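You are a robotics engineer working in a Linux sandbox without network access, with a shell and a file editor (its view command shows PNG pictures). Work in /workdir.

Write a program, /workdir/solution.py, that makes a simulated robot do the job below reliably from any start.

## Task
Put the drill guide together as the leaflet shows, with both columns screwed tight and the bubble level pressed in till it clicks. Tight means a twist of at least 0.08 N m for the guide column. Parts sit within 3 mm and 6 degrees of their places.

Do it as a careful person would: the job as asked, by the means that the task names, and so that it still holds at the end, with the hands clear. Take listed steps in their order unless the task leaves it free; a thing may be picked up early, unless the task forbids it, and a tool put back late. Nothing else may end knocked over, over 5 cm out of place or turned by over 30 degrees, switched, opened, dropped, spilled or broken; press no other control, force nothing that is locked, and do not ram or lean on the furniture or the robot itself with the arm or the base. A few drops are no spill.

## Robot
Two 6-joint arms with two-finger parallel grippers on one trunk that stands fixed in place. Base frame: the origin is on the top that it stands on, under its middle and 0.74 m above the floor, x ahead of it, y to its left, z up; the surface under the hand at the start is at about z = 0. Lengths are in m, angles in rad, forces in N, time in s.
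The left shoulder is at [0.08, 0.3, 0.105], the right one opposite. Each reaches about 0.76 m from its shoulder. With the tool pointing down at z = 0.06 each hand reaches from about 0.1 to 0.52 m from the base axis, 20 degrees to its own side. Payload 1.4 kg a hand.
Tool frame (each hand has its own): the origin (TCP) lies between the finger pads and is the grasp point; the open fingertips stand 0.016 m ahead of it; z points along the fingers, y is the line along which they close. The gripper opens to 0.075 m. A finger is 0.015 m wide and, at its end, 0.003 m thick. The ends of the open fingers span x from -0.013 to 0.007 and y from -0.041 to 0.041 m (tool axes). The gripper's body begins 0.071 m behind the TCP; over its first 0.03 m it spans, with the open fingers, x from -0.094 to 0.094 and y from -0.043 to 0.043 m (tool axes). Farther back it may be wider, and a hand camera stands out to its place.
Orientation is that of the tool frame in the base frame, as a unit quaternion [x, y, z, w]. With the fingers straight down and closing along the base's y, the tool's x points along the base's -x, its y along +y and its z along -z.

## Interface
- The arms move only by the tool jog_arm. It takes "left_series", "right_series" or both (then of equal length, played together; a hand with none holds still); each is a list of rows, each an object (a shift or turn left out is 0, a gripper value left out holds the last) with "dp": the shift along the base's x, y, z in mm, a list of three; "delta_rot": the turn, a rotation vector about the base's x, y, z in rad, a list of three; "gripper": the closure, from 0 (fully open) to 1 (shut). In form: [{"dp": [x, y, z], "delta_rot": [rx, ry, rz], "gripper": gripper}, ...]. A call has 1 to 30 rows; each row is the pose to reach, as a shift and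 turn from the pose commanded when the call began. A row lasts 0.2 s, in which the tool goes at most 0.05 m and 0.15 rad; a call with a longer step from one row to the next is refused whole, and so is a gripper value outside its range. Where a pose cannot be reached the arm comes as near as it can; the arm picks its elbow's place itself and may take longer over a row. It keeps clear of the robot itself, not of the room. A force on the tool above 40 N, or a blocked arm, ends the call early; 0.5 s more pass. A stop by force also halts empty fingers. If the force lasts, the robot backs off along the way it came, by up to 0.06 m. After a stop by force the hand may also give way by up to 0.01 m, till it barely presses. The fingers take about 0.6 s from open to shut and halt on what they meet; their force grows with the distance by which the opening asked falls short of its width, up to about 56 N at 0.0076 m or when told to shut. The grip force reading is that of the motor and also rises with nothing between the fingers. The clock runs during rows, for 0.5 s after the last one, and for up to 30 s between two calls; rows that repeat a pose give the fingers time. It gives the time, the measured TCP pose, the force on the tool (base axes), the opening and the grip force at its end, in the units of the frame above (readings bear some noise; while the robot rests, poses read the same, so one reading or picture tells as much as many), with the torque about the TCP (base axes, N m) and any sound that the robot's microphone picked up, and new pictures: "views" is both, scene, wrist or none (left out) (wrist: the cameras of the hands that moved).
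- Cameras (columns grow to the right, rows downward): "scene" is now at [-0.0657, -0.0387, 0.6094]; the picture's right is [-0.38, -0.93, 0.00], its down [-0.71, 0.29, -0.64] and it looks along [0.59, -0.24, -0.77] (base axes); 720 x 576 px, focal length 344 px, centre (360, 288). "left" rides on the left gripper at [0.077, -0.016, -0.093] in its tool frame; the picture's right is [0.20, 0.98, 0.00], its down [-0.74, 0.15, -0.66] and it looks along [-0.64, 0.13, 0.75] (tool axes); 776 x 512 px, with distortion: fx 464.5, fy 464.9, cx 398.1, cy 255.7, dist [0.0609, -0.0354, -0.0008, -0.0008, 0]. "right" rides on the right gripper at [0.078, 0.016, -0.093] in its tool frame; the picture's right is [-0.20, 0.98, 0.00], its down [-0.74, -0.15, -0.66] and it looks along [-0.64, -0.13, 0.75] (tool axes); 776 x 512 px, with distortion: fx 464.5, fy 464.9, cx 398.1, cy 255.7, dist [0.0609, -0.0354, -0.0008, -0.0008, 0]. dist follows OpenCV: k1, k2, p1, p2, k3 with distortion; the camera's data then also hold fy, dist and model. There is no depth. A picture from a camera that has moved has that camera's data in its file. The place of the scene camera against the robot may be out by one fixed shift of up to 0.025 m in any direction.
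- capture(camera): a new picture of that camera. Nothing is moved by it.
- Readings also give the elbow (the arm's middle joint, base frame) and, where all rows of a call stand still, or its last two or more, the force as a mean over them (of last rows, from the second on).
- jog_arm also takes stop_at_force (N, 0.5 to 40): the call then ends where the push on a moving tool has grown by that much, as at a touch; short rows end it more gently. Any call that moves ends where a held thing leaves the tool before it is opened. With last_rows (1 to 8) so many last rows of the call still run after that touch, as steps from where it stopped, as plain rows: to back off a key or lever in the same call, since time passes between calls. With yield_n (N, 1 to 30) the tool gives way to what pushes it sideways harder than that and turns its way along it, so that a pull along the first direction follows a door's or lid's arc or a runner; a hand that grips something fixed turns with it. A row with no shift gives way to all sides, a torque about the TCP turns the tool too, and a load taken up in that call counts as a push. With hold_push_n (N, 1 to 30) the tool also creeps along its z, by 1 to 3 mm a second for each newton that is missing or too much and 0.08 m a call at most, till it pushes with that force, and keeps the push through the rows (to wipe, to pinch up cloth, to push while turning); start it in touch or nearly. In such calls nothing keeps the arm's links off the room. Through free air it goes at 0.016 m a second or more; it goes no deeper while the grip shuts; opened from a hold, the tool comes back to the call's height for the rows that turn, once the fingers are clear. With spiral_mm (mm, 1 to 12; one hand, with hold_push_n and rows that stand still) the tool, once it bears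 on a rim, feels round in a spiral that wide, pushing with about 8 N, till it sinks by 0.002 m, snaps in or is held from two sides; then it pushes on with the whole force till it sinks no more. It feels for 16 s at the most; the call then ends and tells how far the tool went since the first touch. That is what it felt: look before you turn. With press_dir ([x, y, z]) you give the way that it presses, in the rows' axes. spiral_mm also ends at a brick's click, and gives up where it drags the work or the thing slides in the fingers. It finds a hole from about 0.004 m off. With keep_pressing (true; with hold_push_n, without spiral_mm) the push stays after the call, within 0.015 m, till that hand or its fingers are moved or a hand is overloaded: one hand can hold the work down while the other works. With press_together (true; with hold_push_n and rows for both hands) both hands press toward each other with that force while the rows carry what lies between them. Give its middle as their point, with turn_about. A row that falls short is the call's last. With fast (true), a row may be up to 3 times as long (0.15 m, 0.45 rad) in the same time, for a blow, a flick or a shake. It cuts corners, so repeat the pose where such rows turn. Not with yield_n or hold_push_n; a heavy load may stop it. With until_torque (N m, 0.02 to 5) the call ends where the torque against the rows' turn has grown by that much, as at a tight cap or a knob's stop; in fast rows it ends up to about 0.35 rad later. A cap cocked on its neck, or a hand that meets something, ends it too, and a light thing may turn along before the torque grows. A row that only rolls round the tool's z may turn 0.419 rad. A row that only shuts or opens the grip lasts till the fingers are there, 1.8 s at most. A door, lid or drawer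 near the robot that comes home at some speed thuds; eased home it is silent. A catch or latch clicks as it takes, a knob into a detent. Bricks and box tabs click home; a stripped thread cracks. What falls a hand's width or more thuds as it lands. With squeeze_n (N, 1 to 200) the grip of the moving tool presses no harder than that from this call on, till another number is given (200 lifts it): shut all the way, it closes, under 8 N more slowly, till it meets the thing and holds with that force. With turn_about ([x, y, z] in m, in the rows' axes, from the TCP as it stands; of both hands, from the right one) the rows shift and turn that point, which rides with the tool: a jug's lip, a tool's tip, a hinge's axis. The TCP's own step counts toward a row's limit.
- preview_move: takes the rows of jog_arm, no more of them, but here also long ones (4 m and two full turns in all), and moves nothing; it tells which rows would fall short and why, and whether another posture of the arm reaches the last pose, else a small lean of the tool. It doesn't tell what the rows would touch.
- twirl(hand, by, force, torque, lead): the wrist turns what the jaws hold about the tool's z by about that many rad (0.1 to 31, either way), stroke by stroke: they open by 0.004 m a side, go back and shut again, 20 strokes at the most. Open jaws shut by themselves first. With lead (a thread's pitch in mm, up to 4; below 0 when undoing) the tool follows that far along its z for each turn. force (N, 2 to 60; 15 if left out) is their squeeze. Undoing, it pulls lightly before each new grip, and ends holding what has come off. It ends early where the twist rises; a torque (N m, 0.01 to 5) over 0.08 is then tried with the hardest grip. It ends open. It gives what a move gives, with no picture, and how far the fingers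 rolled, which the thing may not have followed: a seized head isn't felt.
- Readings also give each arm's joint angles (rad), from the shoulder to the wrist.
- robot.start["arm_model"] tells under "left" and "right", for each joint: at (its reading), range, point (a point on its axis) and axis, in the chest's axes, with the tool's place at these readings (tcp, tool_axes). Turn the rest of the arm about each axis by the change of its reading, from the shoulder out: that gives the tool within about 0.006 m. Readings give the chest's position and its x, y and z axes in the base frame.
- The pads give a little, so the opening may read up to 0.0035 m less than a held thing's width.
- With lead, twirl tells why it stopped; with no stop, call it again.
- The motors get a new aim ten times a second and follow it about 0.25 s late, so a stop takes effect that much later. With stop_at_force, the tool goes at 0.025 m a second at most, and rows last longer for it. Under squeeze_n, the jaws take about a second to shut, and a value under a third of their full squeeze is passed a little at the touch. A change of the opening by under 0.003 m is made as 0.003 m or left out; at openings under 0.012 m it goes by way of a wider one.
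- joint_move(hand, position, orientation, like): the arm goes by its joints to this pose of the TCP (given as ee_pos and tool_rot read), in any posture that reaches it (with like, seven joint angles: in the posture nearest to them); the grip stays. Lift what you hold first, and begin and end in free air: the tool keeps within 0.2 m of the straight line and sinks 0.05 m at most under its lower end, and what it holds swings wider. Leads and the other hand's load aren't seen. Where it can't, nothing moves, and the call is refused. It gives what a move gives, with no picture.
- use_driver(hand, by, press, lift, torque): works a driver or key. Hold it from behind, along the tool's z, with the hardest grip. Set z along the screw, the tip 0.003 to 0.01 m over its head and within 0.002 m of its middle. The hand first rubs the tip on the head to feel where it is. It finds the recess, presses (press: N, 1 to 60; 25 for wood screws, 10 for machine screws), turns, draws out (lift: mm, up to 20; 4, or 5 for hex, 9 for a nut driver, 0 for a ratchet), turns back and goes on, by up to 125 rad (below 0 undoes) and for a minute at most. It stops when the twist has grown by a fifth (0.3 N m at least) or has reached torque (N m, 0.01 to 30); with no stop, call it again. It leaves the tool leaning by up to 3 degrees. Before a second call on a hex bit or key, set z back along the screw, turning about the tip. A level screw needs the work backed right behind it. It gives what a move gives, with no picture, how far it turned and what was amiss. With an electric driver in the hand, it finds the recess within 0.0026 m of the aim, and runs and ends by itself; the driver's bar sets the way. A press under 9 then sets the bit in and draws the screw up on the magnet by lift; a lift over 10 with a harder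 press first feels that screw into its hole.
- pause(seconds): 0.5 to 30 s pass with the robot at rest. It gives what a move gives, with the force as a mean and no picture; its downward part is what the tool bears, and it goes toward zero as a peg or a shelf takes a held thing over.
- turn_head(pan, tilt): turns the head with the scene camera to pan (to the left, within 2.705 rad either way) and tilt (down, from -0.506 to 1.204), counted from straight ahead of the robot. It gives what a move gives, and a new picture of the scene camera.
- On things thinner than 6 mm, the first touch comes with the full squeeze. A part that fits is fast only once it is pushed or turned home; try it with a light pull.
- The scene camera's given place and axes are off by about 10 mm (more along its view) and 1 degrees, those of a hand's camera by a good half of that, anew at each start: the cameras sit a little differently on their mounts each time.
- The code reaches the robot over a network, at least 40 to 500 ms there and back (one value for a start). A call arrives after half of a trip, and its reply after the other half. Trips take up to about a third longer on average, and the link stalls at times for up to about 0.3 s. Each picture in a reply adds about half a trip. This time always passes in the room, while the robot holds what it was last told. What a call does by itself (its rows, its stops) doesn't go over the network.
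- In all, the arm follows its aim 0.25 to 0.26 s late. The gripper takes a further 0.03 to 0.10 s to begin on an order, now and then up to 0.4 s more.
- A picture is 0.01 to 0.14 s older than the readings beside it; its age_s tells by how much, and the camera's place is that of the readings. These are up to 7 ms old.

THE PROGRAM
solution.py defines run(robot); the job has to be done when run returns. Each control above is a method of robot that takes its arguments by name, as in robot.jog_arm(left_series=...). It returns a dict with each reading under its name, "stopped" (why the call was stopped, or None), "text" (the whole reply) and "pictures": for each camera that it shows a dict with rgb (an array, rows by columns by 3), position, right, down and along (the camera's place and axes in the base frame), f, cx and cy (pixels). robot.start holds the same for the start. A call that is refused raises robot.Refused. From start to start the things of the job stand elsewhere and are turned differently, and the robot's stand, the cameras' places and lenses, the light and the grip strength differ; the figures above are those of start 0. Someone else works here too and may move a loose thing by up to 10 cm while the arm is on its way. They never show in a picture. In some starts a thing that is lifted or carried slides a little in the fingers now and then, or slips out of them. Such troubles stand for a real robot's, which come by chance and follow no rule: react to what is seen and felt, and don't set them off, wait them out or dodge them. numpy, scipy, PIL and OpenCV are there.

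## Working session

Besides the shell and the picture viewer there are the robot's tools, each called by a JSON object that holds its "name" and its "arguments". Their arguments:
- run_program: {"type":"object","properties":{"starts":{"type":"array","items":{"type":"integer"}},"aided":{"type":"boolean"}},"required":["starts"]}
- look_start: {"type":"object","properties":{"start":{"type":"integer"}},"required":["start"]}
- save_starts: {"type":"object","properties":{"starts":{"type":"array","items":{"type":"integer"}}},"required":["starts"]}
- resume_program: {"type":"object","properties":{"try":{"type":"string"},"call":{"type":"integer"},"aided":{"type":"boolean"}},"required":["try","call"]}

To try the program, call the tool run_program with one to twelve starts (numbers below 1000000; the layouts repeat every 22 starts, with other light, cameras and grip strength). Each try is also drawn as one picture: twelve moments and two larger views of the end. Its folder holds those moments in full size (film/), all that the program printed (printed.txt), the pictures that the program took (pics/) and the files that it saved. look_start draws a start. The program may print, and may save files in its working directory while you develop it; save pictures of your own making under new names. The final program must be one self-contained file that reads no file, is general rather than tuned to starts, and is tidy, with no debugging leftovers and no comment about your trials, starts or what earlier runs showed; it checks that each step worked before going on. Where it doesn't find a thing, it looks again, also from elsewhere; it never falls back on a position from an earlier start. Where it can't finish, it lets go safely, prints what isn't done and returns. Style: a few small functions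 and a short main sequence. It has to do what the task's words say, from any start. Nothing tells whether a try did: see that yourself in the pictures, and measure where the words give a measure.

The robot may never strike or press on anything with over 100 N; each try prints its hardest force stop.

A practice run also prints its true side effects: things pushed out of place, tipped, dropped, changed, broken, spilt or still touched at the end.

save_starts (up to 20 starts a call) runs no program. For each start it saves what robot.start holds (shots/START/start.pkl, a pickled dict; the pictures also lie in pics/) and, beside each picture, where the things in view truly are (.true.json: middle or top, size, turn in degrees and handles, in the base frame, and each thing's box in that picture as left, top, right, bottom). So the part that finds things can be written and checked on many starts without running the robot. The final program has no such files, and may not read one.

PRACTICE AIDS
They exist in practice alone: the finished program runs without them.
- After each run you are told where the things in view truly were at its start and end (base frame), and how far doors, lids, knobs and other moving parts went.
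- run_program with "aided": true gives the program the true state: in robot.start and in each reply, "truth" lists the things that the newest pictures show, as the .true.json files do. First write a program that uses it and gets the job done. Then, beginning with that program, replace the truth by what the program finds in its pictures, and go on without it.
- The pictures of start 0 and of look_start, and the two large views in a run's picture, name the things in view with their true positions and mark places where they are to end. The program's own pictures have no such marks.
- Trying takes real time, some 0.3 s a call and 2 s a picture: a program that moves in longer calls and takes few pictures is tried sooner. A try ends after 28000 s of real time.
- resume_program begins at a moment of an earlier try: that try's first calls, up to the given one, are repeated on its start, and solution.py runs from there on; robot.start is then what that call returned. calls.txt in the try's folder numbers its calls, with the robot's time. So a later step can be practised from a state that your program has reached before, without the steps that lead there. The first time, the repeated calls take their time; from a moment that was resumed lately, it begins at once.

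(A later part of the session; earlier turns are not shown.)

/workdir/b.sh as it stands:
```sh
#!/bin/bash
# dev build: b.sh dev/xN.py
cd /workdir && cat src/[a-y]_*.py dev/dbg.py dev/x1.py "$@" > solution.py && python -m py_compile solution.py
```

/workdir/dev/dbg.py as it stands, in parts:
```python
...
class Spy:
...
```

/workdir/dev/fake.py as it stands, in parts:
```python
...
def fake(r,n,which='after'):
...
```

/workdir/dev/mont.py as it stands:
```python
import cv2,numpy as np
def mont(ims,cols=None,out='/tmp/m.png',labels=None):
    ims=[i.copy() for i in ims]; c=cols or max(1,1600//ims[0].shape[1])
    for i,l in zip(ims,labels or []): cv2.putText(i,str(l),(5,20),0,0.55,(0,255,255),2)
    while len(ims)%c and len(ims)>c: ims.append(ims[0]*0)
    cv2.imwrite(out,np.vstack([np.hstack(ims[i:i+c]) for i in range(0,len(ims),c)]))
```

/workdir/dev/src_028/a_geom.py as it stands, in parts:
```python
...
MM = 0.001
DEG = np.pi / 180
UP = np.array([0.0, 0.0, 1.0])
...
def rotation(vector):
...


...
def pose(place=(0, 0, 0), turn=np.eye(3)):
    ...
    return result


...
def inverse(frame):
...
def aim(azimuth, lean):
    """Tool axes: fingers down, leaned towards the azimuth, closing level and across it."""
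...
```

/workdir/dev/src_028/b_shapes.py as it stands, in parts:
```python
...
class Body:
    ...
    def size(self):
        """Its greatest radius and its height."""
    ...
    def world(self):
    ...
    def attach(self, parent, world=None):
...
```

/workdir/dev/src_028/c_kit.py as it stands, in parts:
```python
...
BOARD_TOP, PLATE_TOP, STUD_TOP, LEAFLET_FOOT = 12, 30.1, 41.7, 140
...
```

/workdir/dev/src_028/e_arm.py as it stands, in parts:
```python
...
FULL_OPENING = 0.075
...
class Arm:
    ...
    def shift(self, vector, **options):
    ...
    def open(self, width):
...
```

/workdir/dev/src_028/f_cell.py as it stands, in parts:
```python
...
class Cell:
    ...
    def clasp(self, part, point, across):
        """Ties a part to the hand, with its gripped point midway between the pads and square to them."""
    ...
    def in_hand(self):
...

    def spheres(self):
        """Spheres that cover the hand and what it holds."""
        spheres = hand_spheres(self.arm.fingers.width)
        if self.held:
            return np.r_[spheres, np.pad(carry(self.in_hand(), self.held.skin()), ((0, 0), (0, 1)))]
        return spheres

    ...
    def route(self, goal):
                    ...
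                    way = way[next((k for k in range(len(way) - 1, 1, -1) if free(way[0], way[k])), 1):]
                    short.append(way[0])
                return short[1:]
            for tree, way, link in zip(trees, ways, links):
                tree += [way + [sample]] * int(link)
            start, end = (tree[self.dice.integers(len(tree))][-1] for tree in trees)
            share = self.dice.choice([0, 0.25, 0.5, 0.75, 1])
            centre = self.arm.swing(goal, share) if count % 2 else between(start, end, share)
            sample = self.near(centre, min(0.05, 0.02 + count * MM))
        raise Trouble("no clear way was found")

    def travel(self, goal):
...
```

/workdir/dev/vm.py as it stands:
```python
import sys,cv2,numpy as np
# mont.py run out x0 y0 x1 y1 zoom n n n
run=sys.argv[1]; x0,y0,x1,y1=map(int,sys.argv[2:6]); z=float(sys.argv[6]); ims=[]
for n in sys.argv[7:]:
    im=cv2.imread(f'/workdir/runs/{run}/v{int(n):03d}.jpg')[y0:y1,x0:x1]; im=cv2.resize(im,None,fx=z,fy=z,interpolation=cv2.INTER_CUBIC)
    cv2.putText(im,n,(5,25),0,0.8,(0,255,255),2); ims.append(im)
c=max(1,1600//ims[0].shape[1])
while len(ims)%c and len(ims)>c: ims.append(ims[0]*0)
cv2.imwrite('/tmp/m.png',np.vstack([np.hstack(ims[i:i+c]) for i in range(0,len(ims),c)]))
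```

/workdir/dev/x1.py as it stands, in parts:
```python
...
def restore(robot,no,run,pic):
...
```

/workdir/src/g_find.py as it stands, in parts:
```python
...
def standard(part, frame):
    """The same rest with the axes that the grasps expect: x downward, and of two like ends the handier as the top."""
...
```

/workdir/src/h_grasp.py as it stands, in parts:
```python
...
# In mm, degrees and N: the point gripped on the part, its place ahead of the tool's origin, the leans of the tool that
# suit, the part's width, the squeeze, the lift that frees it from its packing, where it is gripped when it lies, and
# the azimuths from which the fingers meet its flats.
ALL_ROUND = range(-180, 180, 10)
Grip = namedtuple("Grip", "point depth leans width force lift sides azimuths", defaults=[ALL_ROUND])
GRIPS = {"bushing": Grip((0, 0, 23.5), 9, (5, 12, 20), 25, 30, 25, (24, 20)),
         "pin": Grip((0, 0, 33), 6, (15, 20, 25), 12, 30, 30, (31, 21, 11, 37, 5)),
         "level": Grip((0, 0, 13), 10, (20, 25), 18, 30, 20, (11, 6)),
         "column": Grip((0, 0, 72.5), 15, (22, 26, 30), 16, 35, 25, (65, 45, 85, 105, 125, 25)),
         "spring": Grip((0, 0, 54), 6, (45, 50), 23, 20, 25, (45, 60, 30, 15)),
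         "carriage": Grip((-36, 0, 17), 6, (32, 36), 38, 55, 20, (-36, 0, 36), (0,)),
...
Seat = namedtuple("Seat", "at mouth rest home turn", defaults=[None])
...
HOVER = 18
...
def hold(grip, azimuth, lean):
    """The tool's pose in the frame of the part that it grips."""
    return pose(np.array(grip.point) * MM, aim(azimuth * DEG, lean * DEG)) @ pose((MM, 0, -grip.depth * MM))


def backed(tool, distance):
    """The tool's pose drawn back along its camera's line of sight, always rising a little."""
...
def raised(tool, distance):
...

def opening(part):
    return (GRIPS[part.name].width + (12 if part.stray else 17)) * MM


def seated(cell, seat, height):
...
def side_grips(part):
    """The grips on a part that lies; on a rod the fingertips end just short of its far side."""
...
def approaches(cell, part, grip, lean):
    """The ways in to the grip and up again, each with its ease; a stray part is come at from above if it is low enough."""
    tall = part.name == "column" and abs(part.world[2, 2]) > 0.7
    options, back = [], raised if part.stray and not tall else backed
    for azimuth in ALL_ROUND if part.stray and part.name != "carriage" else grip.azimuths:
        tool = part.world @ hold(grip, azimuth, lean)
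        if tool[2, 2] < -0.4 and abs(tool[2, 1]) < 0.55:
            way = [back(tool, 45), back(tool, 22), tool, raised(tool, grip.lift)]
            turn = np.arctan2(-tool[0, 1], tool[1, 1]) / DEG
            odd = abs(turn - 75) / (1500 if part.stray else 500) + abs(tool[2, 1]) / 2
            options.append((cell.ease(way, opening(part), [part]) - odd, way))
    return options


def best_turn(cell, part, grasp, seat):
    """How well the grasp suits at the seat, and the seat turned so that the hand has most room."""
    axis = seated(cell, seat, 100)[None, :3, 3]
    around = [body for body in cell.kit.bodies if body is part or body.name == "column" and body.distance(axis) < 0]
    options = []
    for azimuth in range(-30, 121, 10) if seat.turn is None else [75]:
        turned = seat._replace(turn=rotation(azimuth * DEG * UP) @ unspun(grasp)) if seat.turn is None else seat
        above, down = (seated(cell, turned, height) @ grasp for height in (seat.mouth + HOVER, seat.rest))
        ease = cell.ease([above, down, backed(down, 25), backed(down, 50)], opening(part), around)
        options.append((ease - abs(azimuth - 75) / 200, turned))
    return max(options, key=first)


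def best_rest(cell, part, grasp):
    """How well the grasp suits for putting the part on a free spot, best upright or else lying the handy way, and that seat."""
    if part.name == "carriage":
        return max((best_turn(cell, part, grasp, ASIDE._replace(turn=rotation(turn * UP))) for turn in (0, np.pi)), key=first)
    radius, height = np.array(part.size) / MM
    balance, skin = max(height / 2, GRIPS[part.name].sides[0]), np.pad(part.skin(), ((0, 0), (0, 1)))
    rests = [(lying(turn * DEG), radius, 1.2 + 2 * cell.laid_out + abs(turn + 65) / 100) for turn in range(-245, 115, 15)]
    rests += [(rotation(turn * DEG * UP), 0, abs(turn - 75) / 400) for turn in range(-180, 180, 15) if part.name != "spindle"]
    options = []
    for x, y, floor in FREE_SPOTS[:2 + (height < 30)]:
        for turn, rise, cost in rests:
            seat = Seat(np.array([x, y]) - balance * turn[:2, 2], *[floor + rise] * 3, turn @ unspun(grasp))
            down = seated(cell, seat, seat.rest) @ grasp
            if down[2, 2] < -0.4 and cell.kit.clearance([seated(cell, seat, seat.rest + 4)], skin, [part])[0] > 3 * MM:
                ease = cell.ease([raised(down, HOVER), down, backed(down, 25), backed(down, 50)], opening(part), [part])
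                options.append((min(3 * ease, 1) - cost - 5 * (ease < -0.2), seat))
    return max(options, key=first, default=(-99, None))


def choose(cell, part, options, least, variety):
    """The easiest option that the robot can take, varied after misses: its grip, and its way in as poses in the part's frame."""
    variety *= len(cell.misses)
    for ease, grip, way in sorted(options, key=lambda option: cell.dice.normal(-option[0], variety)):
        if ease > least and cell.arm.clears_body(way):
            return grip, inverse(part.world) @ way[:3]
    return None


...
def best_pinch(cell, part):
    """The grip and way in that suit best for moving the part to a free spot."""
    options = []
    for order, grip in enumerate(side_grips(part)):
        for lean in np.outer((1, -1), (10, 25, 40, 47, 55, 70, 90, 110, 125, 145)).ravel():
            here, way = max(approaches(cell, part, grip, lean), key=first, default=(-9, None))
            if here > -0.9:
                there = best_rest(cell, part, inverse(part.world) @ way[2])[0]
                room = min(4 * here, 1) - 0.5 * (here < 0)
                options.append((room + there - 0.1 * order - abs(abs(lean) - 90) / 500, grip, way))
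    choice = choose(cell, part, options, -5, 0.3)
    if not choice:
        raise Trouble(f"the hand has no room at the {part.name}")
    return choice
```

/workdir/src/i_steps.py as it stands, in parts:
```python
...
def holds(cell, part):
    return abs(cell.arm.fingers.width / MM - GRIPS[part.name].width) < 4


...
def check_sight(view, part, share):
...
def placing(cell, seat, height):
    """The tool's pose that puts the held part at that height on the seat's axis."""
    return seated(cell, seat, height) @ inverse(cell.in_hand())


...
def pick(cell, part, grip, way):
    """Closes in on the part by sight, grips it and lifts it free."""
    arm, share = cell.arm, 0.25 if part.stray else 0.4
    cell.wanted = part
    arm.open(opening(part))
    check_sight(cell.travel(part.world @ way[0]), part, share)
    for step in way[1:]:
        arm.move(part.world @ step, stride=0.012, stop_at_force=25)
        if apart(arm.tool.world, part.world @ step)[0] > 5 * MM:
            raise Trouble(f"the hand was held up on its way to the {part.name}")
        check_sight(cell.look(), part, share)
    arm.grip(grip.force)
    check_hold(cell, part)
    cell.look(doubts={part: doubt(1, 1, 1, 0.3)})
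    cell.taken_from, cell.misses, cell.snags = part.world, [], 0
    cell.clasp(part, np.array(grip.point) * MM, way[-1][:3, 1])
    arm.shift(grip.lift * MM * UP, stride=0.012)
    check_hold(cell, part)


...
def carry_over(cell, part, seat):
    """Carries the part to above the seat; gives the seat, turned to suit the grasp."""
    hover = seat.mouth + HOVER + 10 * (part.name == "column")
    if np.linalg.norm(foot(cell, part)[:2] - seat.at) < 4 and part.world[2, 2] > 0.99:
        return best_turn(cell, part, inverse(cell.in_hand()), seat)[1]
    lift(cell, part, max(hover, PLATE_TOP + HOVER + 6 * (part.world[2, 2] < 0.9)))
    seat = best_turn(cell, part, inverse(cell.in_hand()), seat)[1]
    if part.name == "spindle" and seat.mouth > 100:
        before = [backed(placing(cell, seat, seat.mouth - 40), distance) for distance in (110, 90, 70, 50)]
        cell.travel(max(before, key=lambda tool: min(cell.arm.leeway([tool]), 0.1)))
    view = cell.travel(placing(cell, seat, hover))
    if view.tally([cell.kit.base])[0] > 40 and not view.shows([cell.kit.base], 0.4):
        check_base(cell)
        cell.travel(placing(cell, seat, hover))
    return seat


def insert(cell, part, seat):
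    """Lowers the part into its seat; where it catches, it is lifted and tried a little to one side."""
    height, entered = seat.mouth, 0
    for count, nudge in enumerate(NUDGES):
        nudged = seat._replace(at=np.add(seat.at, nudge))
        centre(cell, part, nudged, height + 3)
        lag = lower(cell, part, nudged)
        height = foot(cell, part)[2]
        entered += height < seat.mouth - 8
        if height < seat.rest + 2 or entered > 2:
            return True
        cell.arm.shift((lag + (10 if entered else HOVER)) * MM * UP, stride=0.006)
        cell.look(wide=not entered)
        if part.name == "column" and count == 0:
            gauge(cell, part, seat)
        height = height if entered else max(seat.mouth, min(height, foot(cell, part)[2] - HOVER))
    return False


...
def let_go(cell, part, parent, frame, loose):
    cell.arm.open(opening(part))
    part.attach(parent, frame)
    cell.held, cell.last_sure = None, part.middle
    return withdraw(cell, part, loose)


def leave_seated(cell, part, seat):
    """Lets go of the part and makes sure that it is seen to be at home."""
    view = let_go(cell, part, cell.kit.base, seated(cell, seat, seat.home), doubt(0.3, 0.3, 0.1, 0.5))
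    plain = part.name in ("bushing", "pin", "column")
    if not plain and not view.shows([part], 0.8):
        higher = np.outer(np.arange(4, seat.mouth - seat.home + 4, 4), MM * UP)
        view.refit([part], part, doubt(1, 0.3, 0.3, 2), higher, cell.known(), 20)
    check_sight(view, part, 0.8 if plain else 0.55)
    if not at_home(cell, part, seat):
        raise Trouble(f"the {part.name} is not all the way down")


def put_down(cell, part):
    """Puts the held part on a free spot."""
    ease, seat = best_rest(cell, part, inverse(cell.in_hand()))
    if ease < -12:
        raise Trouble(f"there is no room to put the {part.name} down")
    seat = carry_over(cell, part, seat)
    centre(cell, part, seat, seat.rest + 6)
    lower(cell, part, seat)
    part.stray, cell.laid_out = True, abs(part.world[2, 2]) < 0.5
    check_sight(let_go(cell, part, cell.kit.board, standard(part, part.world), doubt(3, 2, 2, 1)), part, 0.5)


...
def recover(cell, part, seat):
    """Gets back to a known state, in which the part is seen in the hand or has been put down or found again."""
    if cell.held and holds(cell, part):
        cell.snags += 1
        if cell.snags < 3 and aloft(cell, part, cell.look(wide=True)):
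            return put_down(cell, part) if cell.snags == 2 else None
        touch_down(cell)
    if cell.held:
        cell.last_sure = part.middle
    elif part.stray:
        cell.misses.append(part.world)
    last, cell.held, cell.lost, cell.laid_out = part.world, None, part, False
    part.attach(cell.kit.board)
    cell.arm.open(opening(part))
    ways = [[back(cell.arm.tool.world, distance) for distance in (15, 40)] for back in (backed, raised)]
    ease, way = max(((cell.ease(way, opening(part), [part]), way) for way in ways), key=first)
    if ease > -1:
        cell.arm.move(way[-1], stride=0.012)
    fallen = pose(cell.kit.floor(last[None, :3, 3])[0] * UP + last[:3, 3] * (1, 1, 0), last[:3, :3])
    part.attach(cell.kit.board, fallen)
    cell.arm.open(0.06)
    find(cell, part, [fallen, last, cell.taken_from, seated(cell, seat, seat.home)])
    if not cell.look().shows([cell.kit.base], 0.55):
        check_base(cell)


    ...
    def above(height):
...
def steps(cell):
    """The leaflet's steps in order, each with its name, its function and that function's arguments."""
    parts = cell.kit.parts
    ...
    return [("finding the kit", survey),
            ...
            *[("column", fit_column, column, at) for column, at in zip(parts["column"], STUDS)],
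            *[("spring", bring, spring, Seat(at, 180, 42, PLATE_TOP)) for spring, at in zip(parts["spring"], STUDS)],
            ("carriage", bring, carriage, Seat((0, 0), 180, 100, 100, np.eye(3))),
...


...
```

View /tmp/m.png

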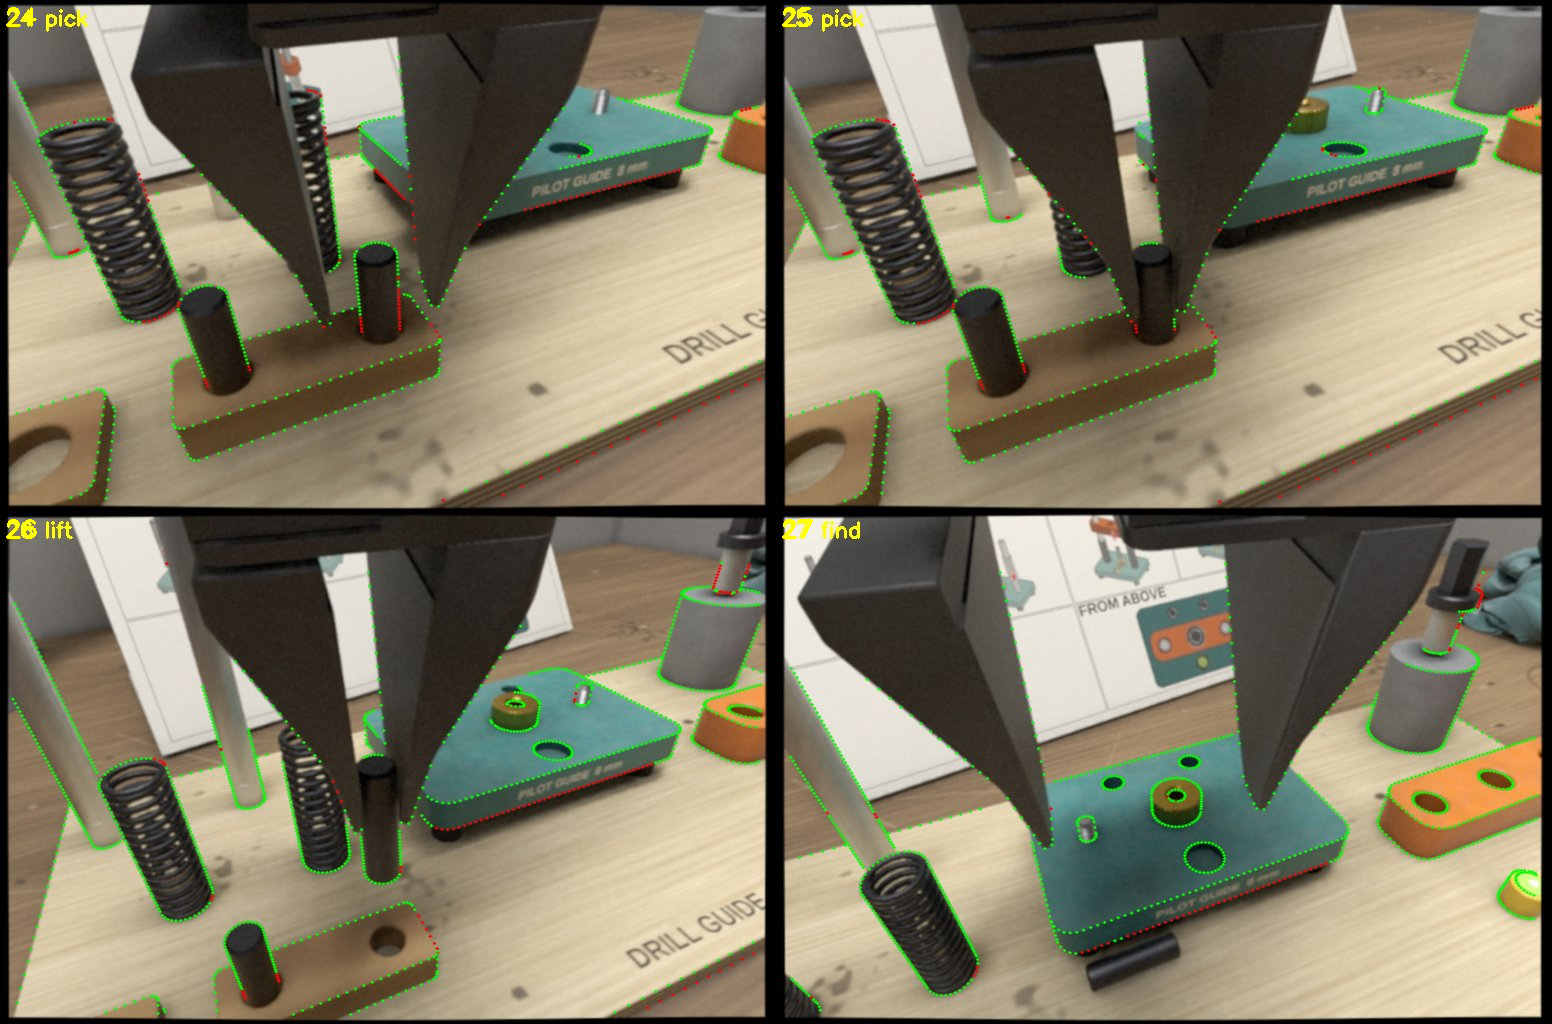

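```bash
cd /workdir; cp -r src dev/src_029; cat > /tmp/ed.py <<'E'
def sub(f,a,b,n=1):
    f='/workdir/src/'+f; s=open(f).read(); assert s.count(a)==n,(f,a,s.count(a)); open(f,'w').write(s.replace(a,b))
E
python - <<'E'
exec(open('/tmp/ed.py').read())
H='h_grasp.py'; I='i_steps.py'
sub(H,'''# suit, the part's width, the squeeze, the lift that frees it from its packing, where it is gripped when it lies, and
# the azimuths from which the fingers meet its flats.''','''# suit, the part's width, the squeeze, the lift that frees it from its packing, where it is gripped when it lies, the
# azimuths from which the fingers meet its flats, and the roll of the tool.''')
sub(H,'sides azimuths", defaults=[ALL_ROUND])','sides azimuths roll", defaults=[ALL_ROUND, 0])')
sub(H,'Grip((0, 0, 54), 6, (45, 50), 23, 20, 25, (45, 60, 30, 15))','Grip((0, 0, 30), 6, (45, 50), 23, 25, 25, (30, 45, 15, 60))')
sub(H,'''    return pose(np.array(grip.point) * MM, aim(azimuth * DEG, lean * DEG)) @ pose((MM, 0, -grip.depth * MM))
''','''    turn = aim(azimuth * DEG, lean * DEG) @ rotation(grip.roll * DEG * UP)
    return pose(np.array(grip.point) * MM, turn) @ pose((MM, 0, -grip.depth * MM))
''')
sub(H,'''def opening(part):
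    return (GRIPS[part.name].width + (12 if part.stray else 17)) * MM
''','''def drawn(tool, distance):
    return tool @ pose(-distance * MM * UP)


def span(part, grasp):
    """The part's width between the pads, for the tool's pose in the part's frame."""
    return part.size[1] if abs(grasp[2, 1]) > 0.7 else GRIPS[part.name].width * MM


def opening(part, grasp):
    return min(span(part, grasp) + (12 if part.stray else 17) * MM, FULL_OPENING)
''')
sub(H,'''    """The ways in to the grip and up again, each with its ease; a stray part is come at from above if it is low enough."""
    tall = part.name == "column" and abs(part.world[2, 2]) > 0.7
    options, back = [], raised if part.stray and not tall else backed
    for azimuth in ALL_ROUND if part.stray and part.name != "carriage" else grip.azimuths:
        tool = part.world @ hold(grip, azimuth, lean)
        if tool[2, 2] < -0.4 and abs(tool[2, 1]) < 0.55:
            way = [back(tool, 45), back(tool, 22), tool, raised(tool, grip.lift)]
''','''    """The ways in to the grip and out again, each with its ease; a low stray part is come at from above."""
    tall = part.name == "column" and abs(part.world[2, 2]) > 0.7
    back, out = (drawn, drawn) if grip.roll else (raised if part.stray and not tall else backed, raised)
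    options = []
    for azimuth in ALL_ROUND if part.stray and part.name != "carriage" else grip.azimuths:
        grasp = hold(grip, azimuth, lean)
        tool = part.world @ grasp
        if tool[2, 2] < -0.4 and abs(tool[2, 1]) < 0.55:
            way = [back(tool, 45), back(tool, 22), tool, out(tool, grip.lift)]
''')
sub(H,'cell.ease(way, opening(part), [part]) - odd','cell.ease(way, opening(part, grasp), [part]) - odd')
sub(H,'backed(down, 50)], opening(part), around)','backed(down, 50)], opening(part, grasp), around)')
sub(H,'''                ease = cell.ease([raised(down, HOVER), down, backed(down, 25), backed(down, 50)], opening(part), [part])
''','''                way = [raised(down, HOVER), down, backed(down, 25), backed(down, 50)]
                ease = cell.ease(way, opening(part, grasp), [part])
''')
sub(H,'return grip, inverse(part.world) @ way[:3]','return grip, inverse(part.world) @ way')
sub(H,'''    """The grip and way in that suit best for moving the part to a free spot."""
    options = []
    for order, grip in enumerate(side_grips(part)):
        for lean in np.outer((1, -1), (10, 25, 40, 47, 55, 70, 90, 110, 125, 145)).ravel():
''','''    """The grip and way in that suit best for moving the part to a free spot; a short rod may be taken by its ends."""
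    options, grips = [], side_grips(part)
    if part.name != "carriage" and part.size[1] < FULL_OPENING:
        grips.append(grips[0]._replace(point=(0, 0, part.size[1] / 2 / MM), roll=90))
    for order, grip in enumerate(grips):
        for lean in np.outer((1, -1), [90] if grip.roll else (10, 25, 40, 47, 55, 70, 90, 110, 125, 145)).ravel():
''')
sub('f_cell.py','''    def spheres(self):''','''    def hand_on(self, part):
        """The tool's pose in the part's frame."""
        return inverse(part.world) @ self.arm.tool.world

    def spheres(self):''')
sub('f_cell.py','min(0.05, 0.02 + count * MM)','min(0.05, 0.008 + count * MM)')
sub(I,'abs(cell.arm.fingers.width / MM - GRIPS[part.name].width) < 4','abs(cell.arm.fingers.width - span(part, cell.hand_on(part))) < 4 * MM')
sub(I,'''    arm.open(opening(part))
    check_sight(cell.travel(part.world @ way[0]), part, share)
    for step in way[1:]:''','''    arm.open(opening(part, way[2]))
    check_sight(cell.travel(part.world @ way[0]), part, share)
    for step in way[1:3]:''')
sub(I,'''    cell.clasp(part, np.array(grip.point) * MM, way[-1][:3, 1])
    arm.shift(grip.lift * MM * UP, stride=0.012)
''','''    cell.clasp(part, np.array(grip.point) * MM, way[2][:3, 1])
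    arm.shift(cell.taken_from[:3, :3] @ (way[3] - way[2])[:3, 3], stride=0.012)
''')
sub(I,'''    cell.arm.open(opening(part))
    part.attach(parent, frame)''','''    cell.arm.open(opening(part, cell.hand_on(part)))
    part.attach(parent, frame)''')
sub(I,'''    cell.arm.open(opening(part))
    ways =''','''    cell.arm.open(opening(part, cell.hand_on(part)))
    ways =''')
sub(I,'cell.ease(way, opening(part), [part]), way)','cell.ease(way, cell.arm.fingers.width, [part]), way)')
sub(I,'inverse(cell.in_hand()), seat)','cell.hand_on(part), seat)',2)
sub(I,'best_rest(cell, part, inverse(cell.in_hand()))','best_rest(cell, part, cell.hand_on(part))')
sub(I,'seated(cell, seat, height) @ inverse(cell.in_hand())','seated(cell, seat, height) @ cell.hand_on(cell.held)')
sub(I,'Seat(at, 180, 42, PLATE_TOP)','Seat(at, 180, 64, PLATE_TOP)')
sub(I,'nudged = seat._replace(at=np.add(seat.at, nudge))','nudged = seat._replace(at=seat.at + np.multiply(nudge, 2 if seat.mouth > 100 else 1))')
E
grep -n 'opening(\|in_hand' src/*.py dev/x2.py dev/dbg.py | cut -c1-170
cat > /tmp/k10.py <<'E'
exec(open('/workdir/dev/fake.py').read())
import time
for r,n,nm in (('029_start43',30,'pin'),('028_start37',15,'pin'),('028_start31',71,'column')):
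    c,e=fake(r,n); part=[b for b in c.kit.all if b.name==nm and abs(b.world[2,2])<.5][0]; c.lost=None; part.stray=True; part.attach(c.kit.board,standard(part,part.world))
    g0=side_grips(part)[0]._replace(point=(0,0,part.size[1]/2/MM),roll=90)
    for lean in (90,-90): print([(round(x,2),round(np.arccos(-w[2][2,2])/DEG),round(np.arctan2(-w[2][0,1],w[2][1,1])/DEG)) for x,w in approaches(c,part,g0,lean) if x>-2])
    t=time.time()
    try:
        g,w=best_pinch(c,part); T=part.world@w[2]; e,s=best_rest(c,part,w[2]); print(r,g.point,g.roll,'tilt',round(np.arccos(-T[2,2])/DEG),'az',round(np.arctan2(-T[0,1],T[1,1])/DEG),'rest',round(e,2),s.turn[:,2],round(time.time()-t,1))
    except Trouble as x: print(x)
E
python /tmp/k10.py
```

```text
src/f_cell.py:53:            spare = 17 * MM * down[2] - (carry(self.in_hand(), self.held.skin()) @ down).min()
src/f_cell.py:67:    def in_hand(self):
src/f_cell.py:78:            return np.r_[spheres, np.pad(carry(self.in_hand(), self.held.skin()), ((0, 0), (0, 1)))]
src/h_grasp.py:49:def opening(part, grasp):
src/h_grasp.py:83:            options.append((cell.ease(way, opening(part, grasp), [part]) - odd, way))
src/h_grasp.py:95:        ease = cell.ease([above, down, backed(down, 25), backed(down, 50)], opening(part, grasp), around)
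src/h_grasp.py:115:                ease = cell.ease(way, opening(part, grasp), [part])
src/i_steps.py:35:    arm.open(opening(part, way[2]))
src/i_steps.py:160:    cell.arm.open(opening(part, cell.hand_on(part)))
src/i_steps.py:216:    cell.arm.open(opening(part, cell.hand_on(part)))
dev/x2.py:13:                s=best_turn(c,part,inverse(c.in_hand()),seat)[1]
[(np.float64(-0.05), 2, -89), (np.float64(0.1), 10, -89), (np.float64(-0.22), 20, -89), (np.float64(-0.37), 30, -89), (np.float64(-0.37), 40, -89), (np.float64(-1.57), 50, -89)]
[(np.float64(-1.54), 30, 91), (np.float64(-0.3), 40, 91), (np.float64(-0.27), 50, 91)]
029_start43 (0, 0, 21.1) 90 tilt 10 az -89 rest -0.8 [ 1.   -0.09  0.  ] 4.7
[]
[(np.float64(-1.4), 50, -61), (np.float64(-0.89), 40, -61), (np.float64(-0.65), 30, -61), (np.float64(-1.31), 20, -61)]
028_start37 (0, 0, 37) 0 tilt 20 az 29 rest -0.35 [ 0.17 -0.98  0.  ] 12.8
[]
[(np.float64(0.34), 0, 30), (np.float64(0.02), 10, 30), (np.float64(-0.55), 20, 30), (np.float64(-0.55), 30, 30), (np.float64(-1.26), 40, 30), (np.float64(-1.77), 50, 30), (np.float64(-0.07), 10, 30)]
028_start31 (0, 0, 125) 0 tilt 0 az -60 rest -0.2 [ 0.42 -0.91  0.  ] 17.1
```

```bash
cd /workdir; for s in 48 49 50 40 41 42; do grep -A8 -m1 '== let_go bushing' runs/029_start$s/trace.txt | grep -E '^  pic' | sed -E 's/tcp.*fix/fix/' | cut -c1-150 | tail -1; done; n=$(grep -A8 -m1 '== let_go bushing' runs/029_start48/trace.txt | grep -oE '^  pic[0-9]+' | tail -1 | tr -dc 0-9); python dev/vm.py 029_start48 200 100 600 420 2 $n; cp /tmp/m.png /tmp/m1.png; n=$(grep -A8 -m1 '== let_go bushing' runs/029_start50/trace.txt | grep -oE '^  pic[0-9]+' | tail -1 | tr -dc 0-9); python dev/vm.py 029_start50 200 100 600 420 2 $n; python -c "
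import cv2,numpy as np
cv2.imwrite('/tmp/m.png',np.hstack([cv2.imread('/tmp/m1.png'),cv2.imread('/tmp/m.png')]))"; grep -n '^ *7[0-3]\b' runs/029_start43/calls.txt | cut -c1-120
```

```text
  pic19 let_go fix[0.  0.3 0.1] boar16/1.00 base243/0.89 bush72/0.75 carr150/1.00 stan30/1.00
  pic16 let_go fix[-0.4  0.1  0.5] boar14/1.00 base242/0.86 bush72/0.74 carr188/1.00 stan58/1.00
  pic17 let_go fix[-0.3  0.5  0.2] boar14/1.00 base237/0.88 bush72/0.75 carr188/1.00 stan58/1.00
  pic16 let_go fix[ 0.1  0.7 -0. ] boar19/1.00 base266/0.86 bush72/0.99 leve94/1.00 spri24/1.00 carr241/1.00 stan83/1.00 spin23/0.83
  pic17 let_go fix[0.1 0.3 0.3] boar15/1.00 base252/0.94 bush72/1.00 leve34/1.00 carr211/1.00 stan70/1.00 spin18/0.50
  pic17 let_go fix[-0.1  0.8  0.7] boar16/1.00 base269/0.89 bush72/1.00 leve13/1.00 spri25/1.00 carr192/1.00 stan65/1.00
70:70 124.4 s jog_arm
71:71 124.8 s capture
72:72 128.8 s capture
73:73 135.2 s jog_arm
```

View /tmp/m.png

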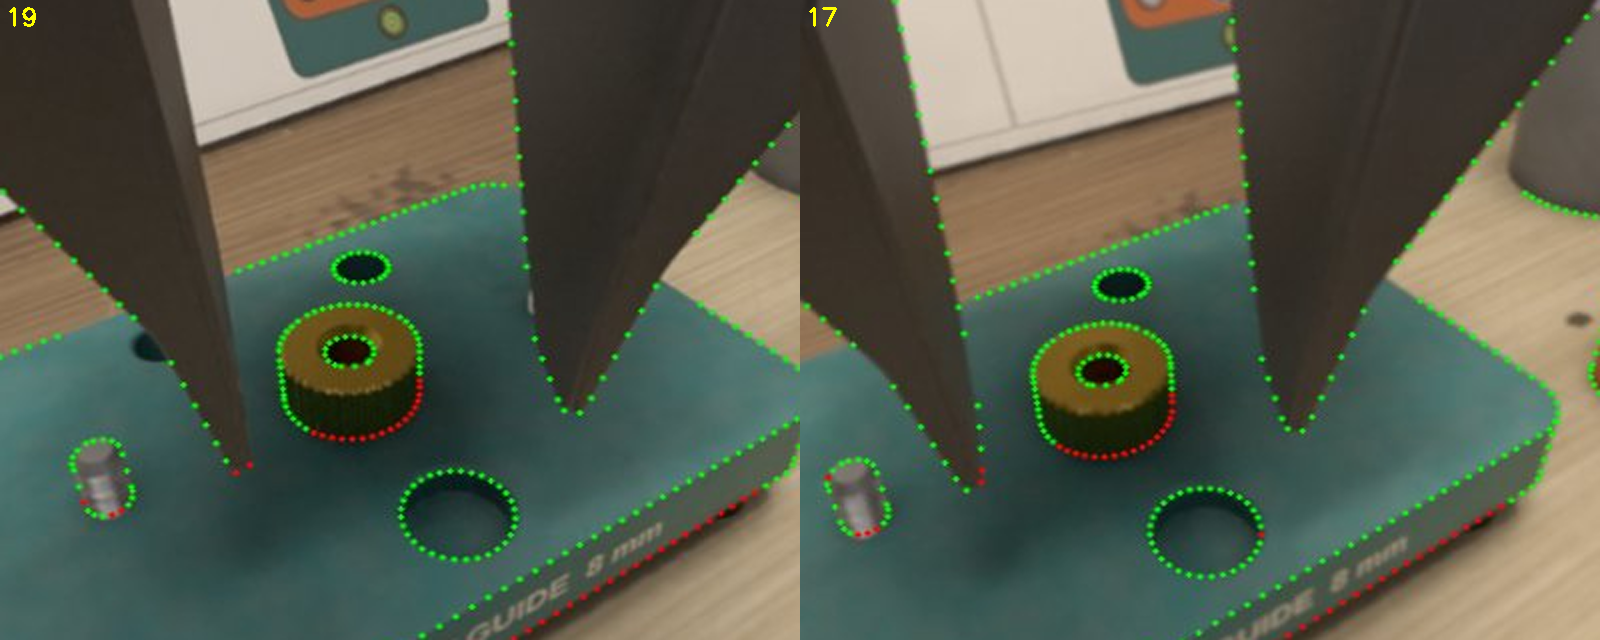

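{"name": "save_starts", "arguments": {"starts": [43]}}

```text
shots/43: start.pkl, pics/000_scene.true.json, pics/000_right.true.json, pics/000_left.true.json
```

```bash
cd /workdir; python - <<'E'
exec(open('/tmp/ed.py').read())
sub('i_steps.py','plain = part.name in ("bushing", "pin", "column")','plain = part.name in ("pin", "column")')
E
cat > dev/x8.py <<'E'
CAP[0]=900
def start(robot):
    c=restore(Spy(robot),43,'029_start43',30); s=steps(c); pin=c.kit.parts['pin'][0]; pin.stray=True
    return c,[s[2]]
E
sed -i 's/best_turn(c,part,inverse(c.in_hand()),seat)/best_turn(c,part,c.hand_on(part),seat)/' dev/x2.py
./b.sh dev/x2.py dev/x8.py
```

```text
(no output)
```

{"name": "resume_program", "arguments": {"try": "029_start43", "call": 72, "aided": true}}

```text
start 43: the program ran to its end; ended at 347 s after 108 calls; force stops 0; side effects: none; picture: runs/031_start43/film.png
truly, at the start (base frame, m): drill guide base middle [0.407, -0.09, 0.033], turned -3.0 degrees; return spring middle [0.283, -0.112, 0.047], turned -3.0 degrees; guide carriage middle [0.585, -0.14, 0.024], turned -3.0 degrees; guide column middle [0.184, -0.045, 0.087], turned -3.0 degrees; drill guide leaflet middle [0.41, 0.164, 0.133], turned 7.0 degrees; drill guide parts board middle [0.406, -0.12, 0.013], turned -3.0 degrees; bit stand middle [0.608, -0.061, 0.043], turned -3.0 degrees; pack bottom shell middle [0.466, 0.121, -0.183], turned 0.0 degrees; battery parts board middle [0.466, 0.091, -0.188], turned 0.0 degrees
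truly, at the end (base frame, m): drill guide base middle [0.407, -0.09, 0.033], turned -3.0 degrees; guide bushing middle [0.407, -0.09, 0.041], turned -73.0 degrees; return spring middle [0.283, -0.112, 0.047], turned -3.0 degrees; guide carriage middle [0.585, -0.14, 0.024], turned -3.0 degrees; drill spindle middle [0.608, -0.06, 0.079], turned -3.0 degrees; bubble level middle [0.542, -0.194, 0.02], turned -3.0 degrees; guide column middle [0.259, -0.048, 0.087], turned -3.0 degrees; drill guide leaflet middle [0.41, 0.164, 0.133], turned 7.0 degrees; drill guide parts board middle [0.406, -0.12, 0.013], turned -3.0 degrees; bit stand middle [0.608, -0.061, 0.043], turned -3.0 degrees; pack bottom shell middle [0.466, 0.121, -0.183], turned 0.0 degrees; battery parts board middle [0.466, 0.091, -0.188], turned 0.0 degrees
real 413 cpu 94 pics 75
```

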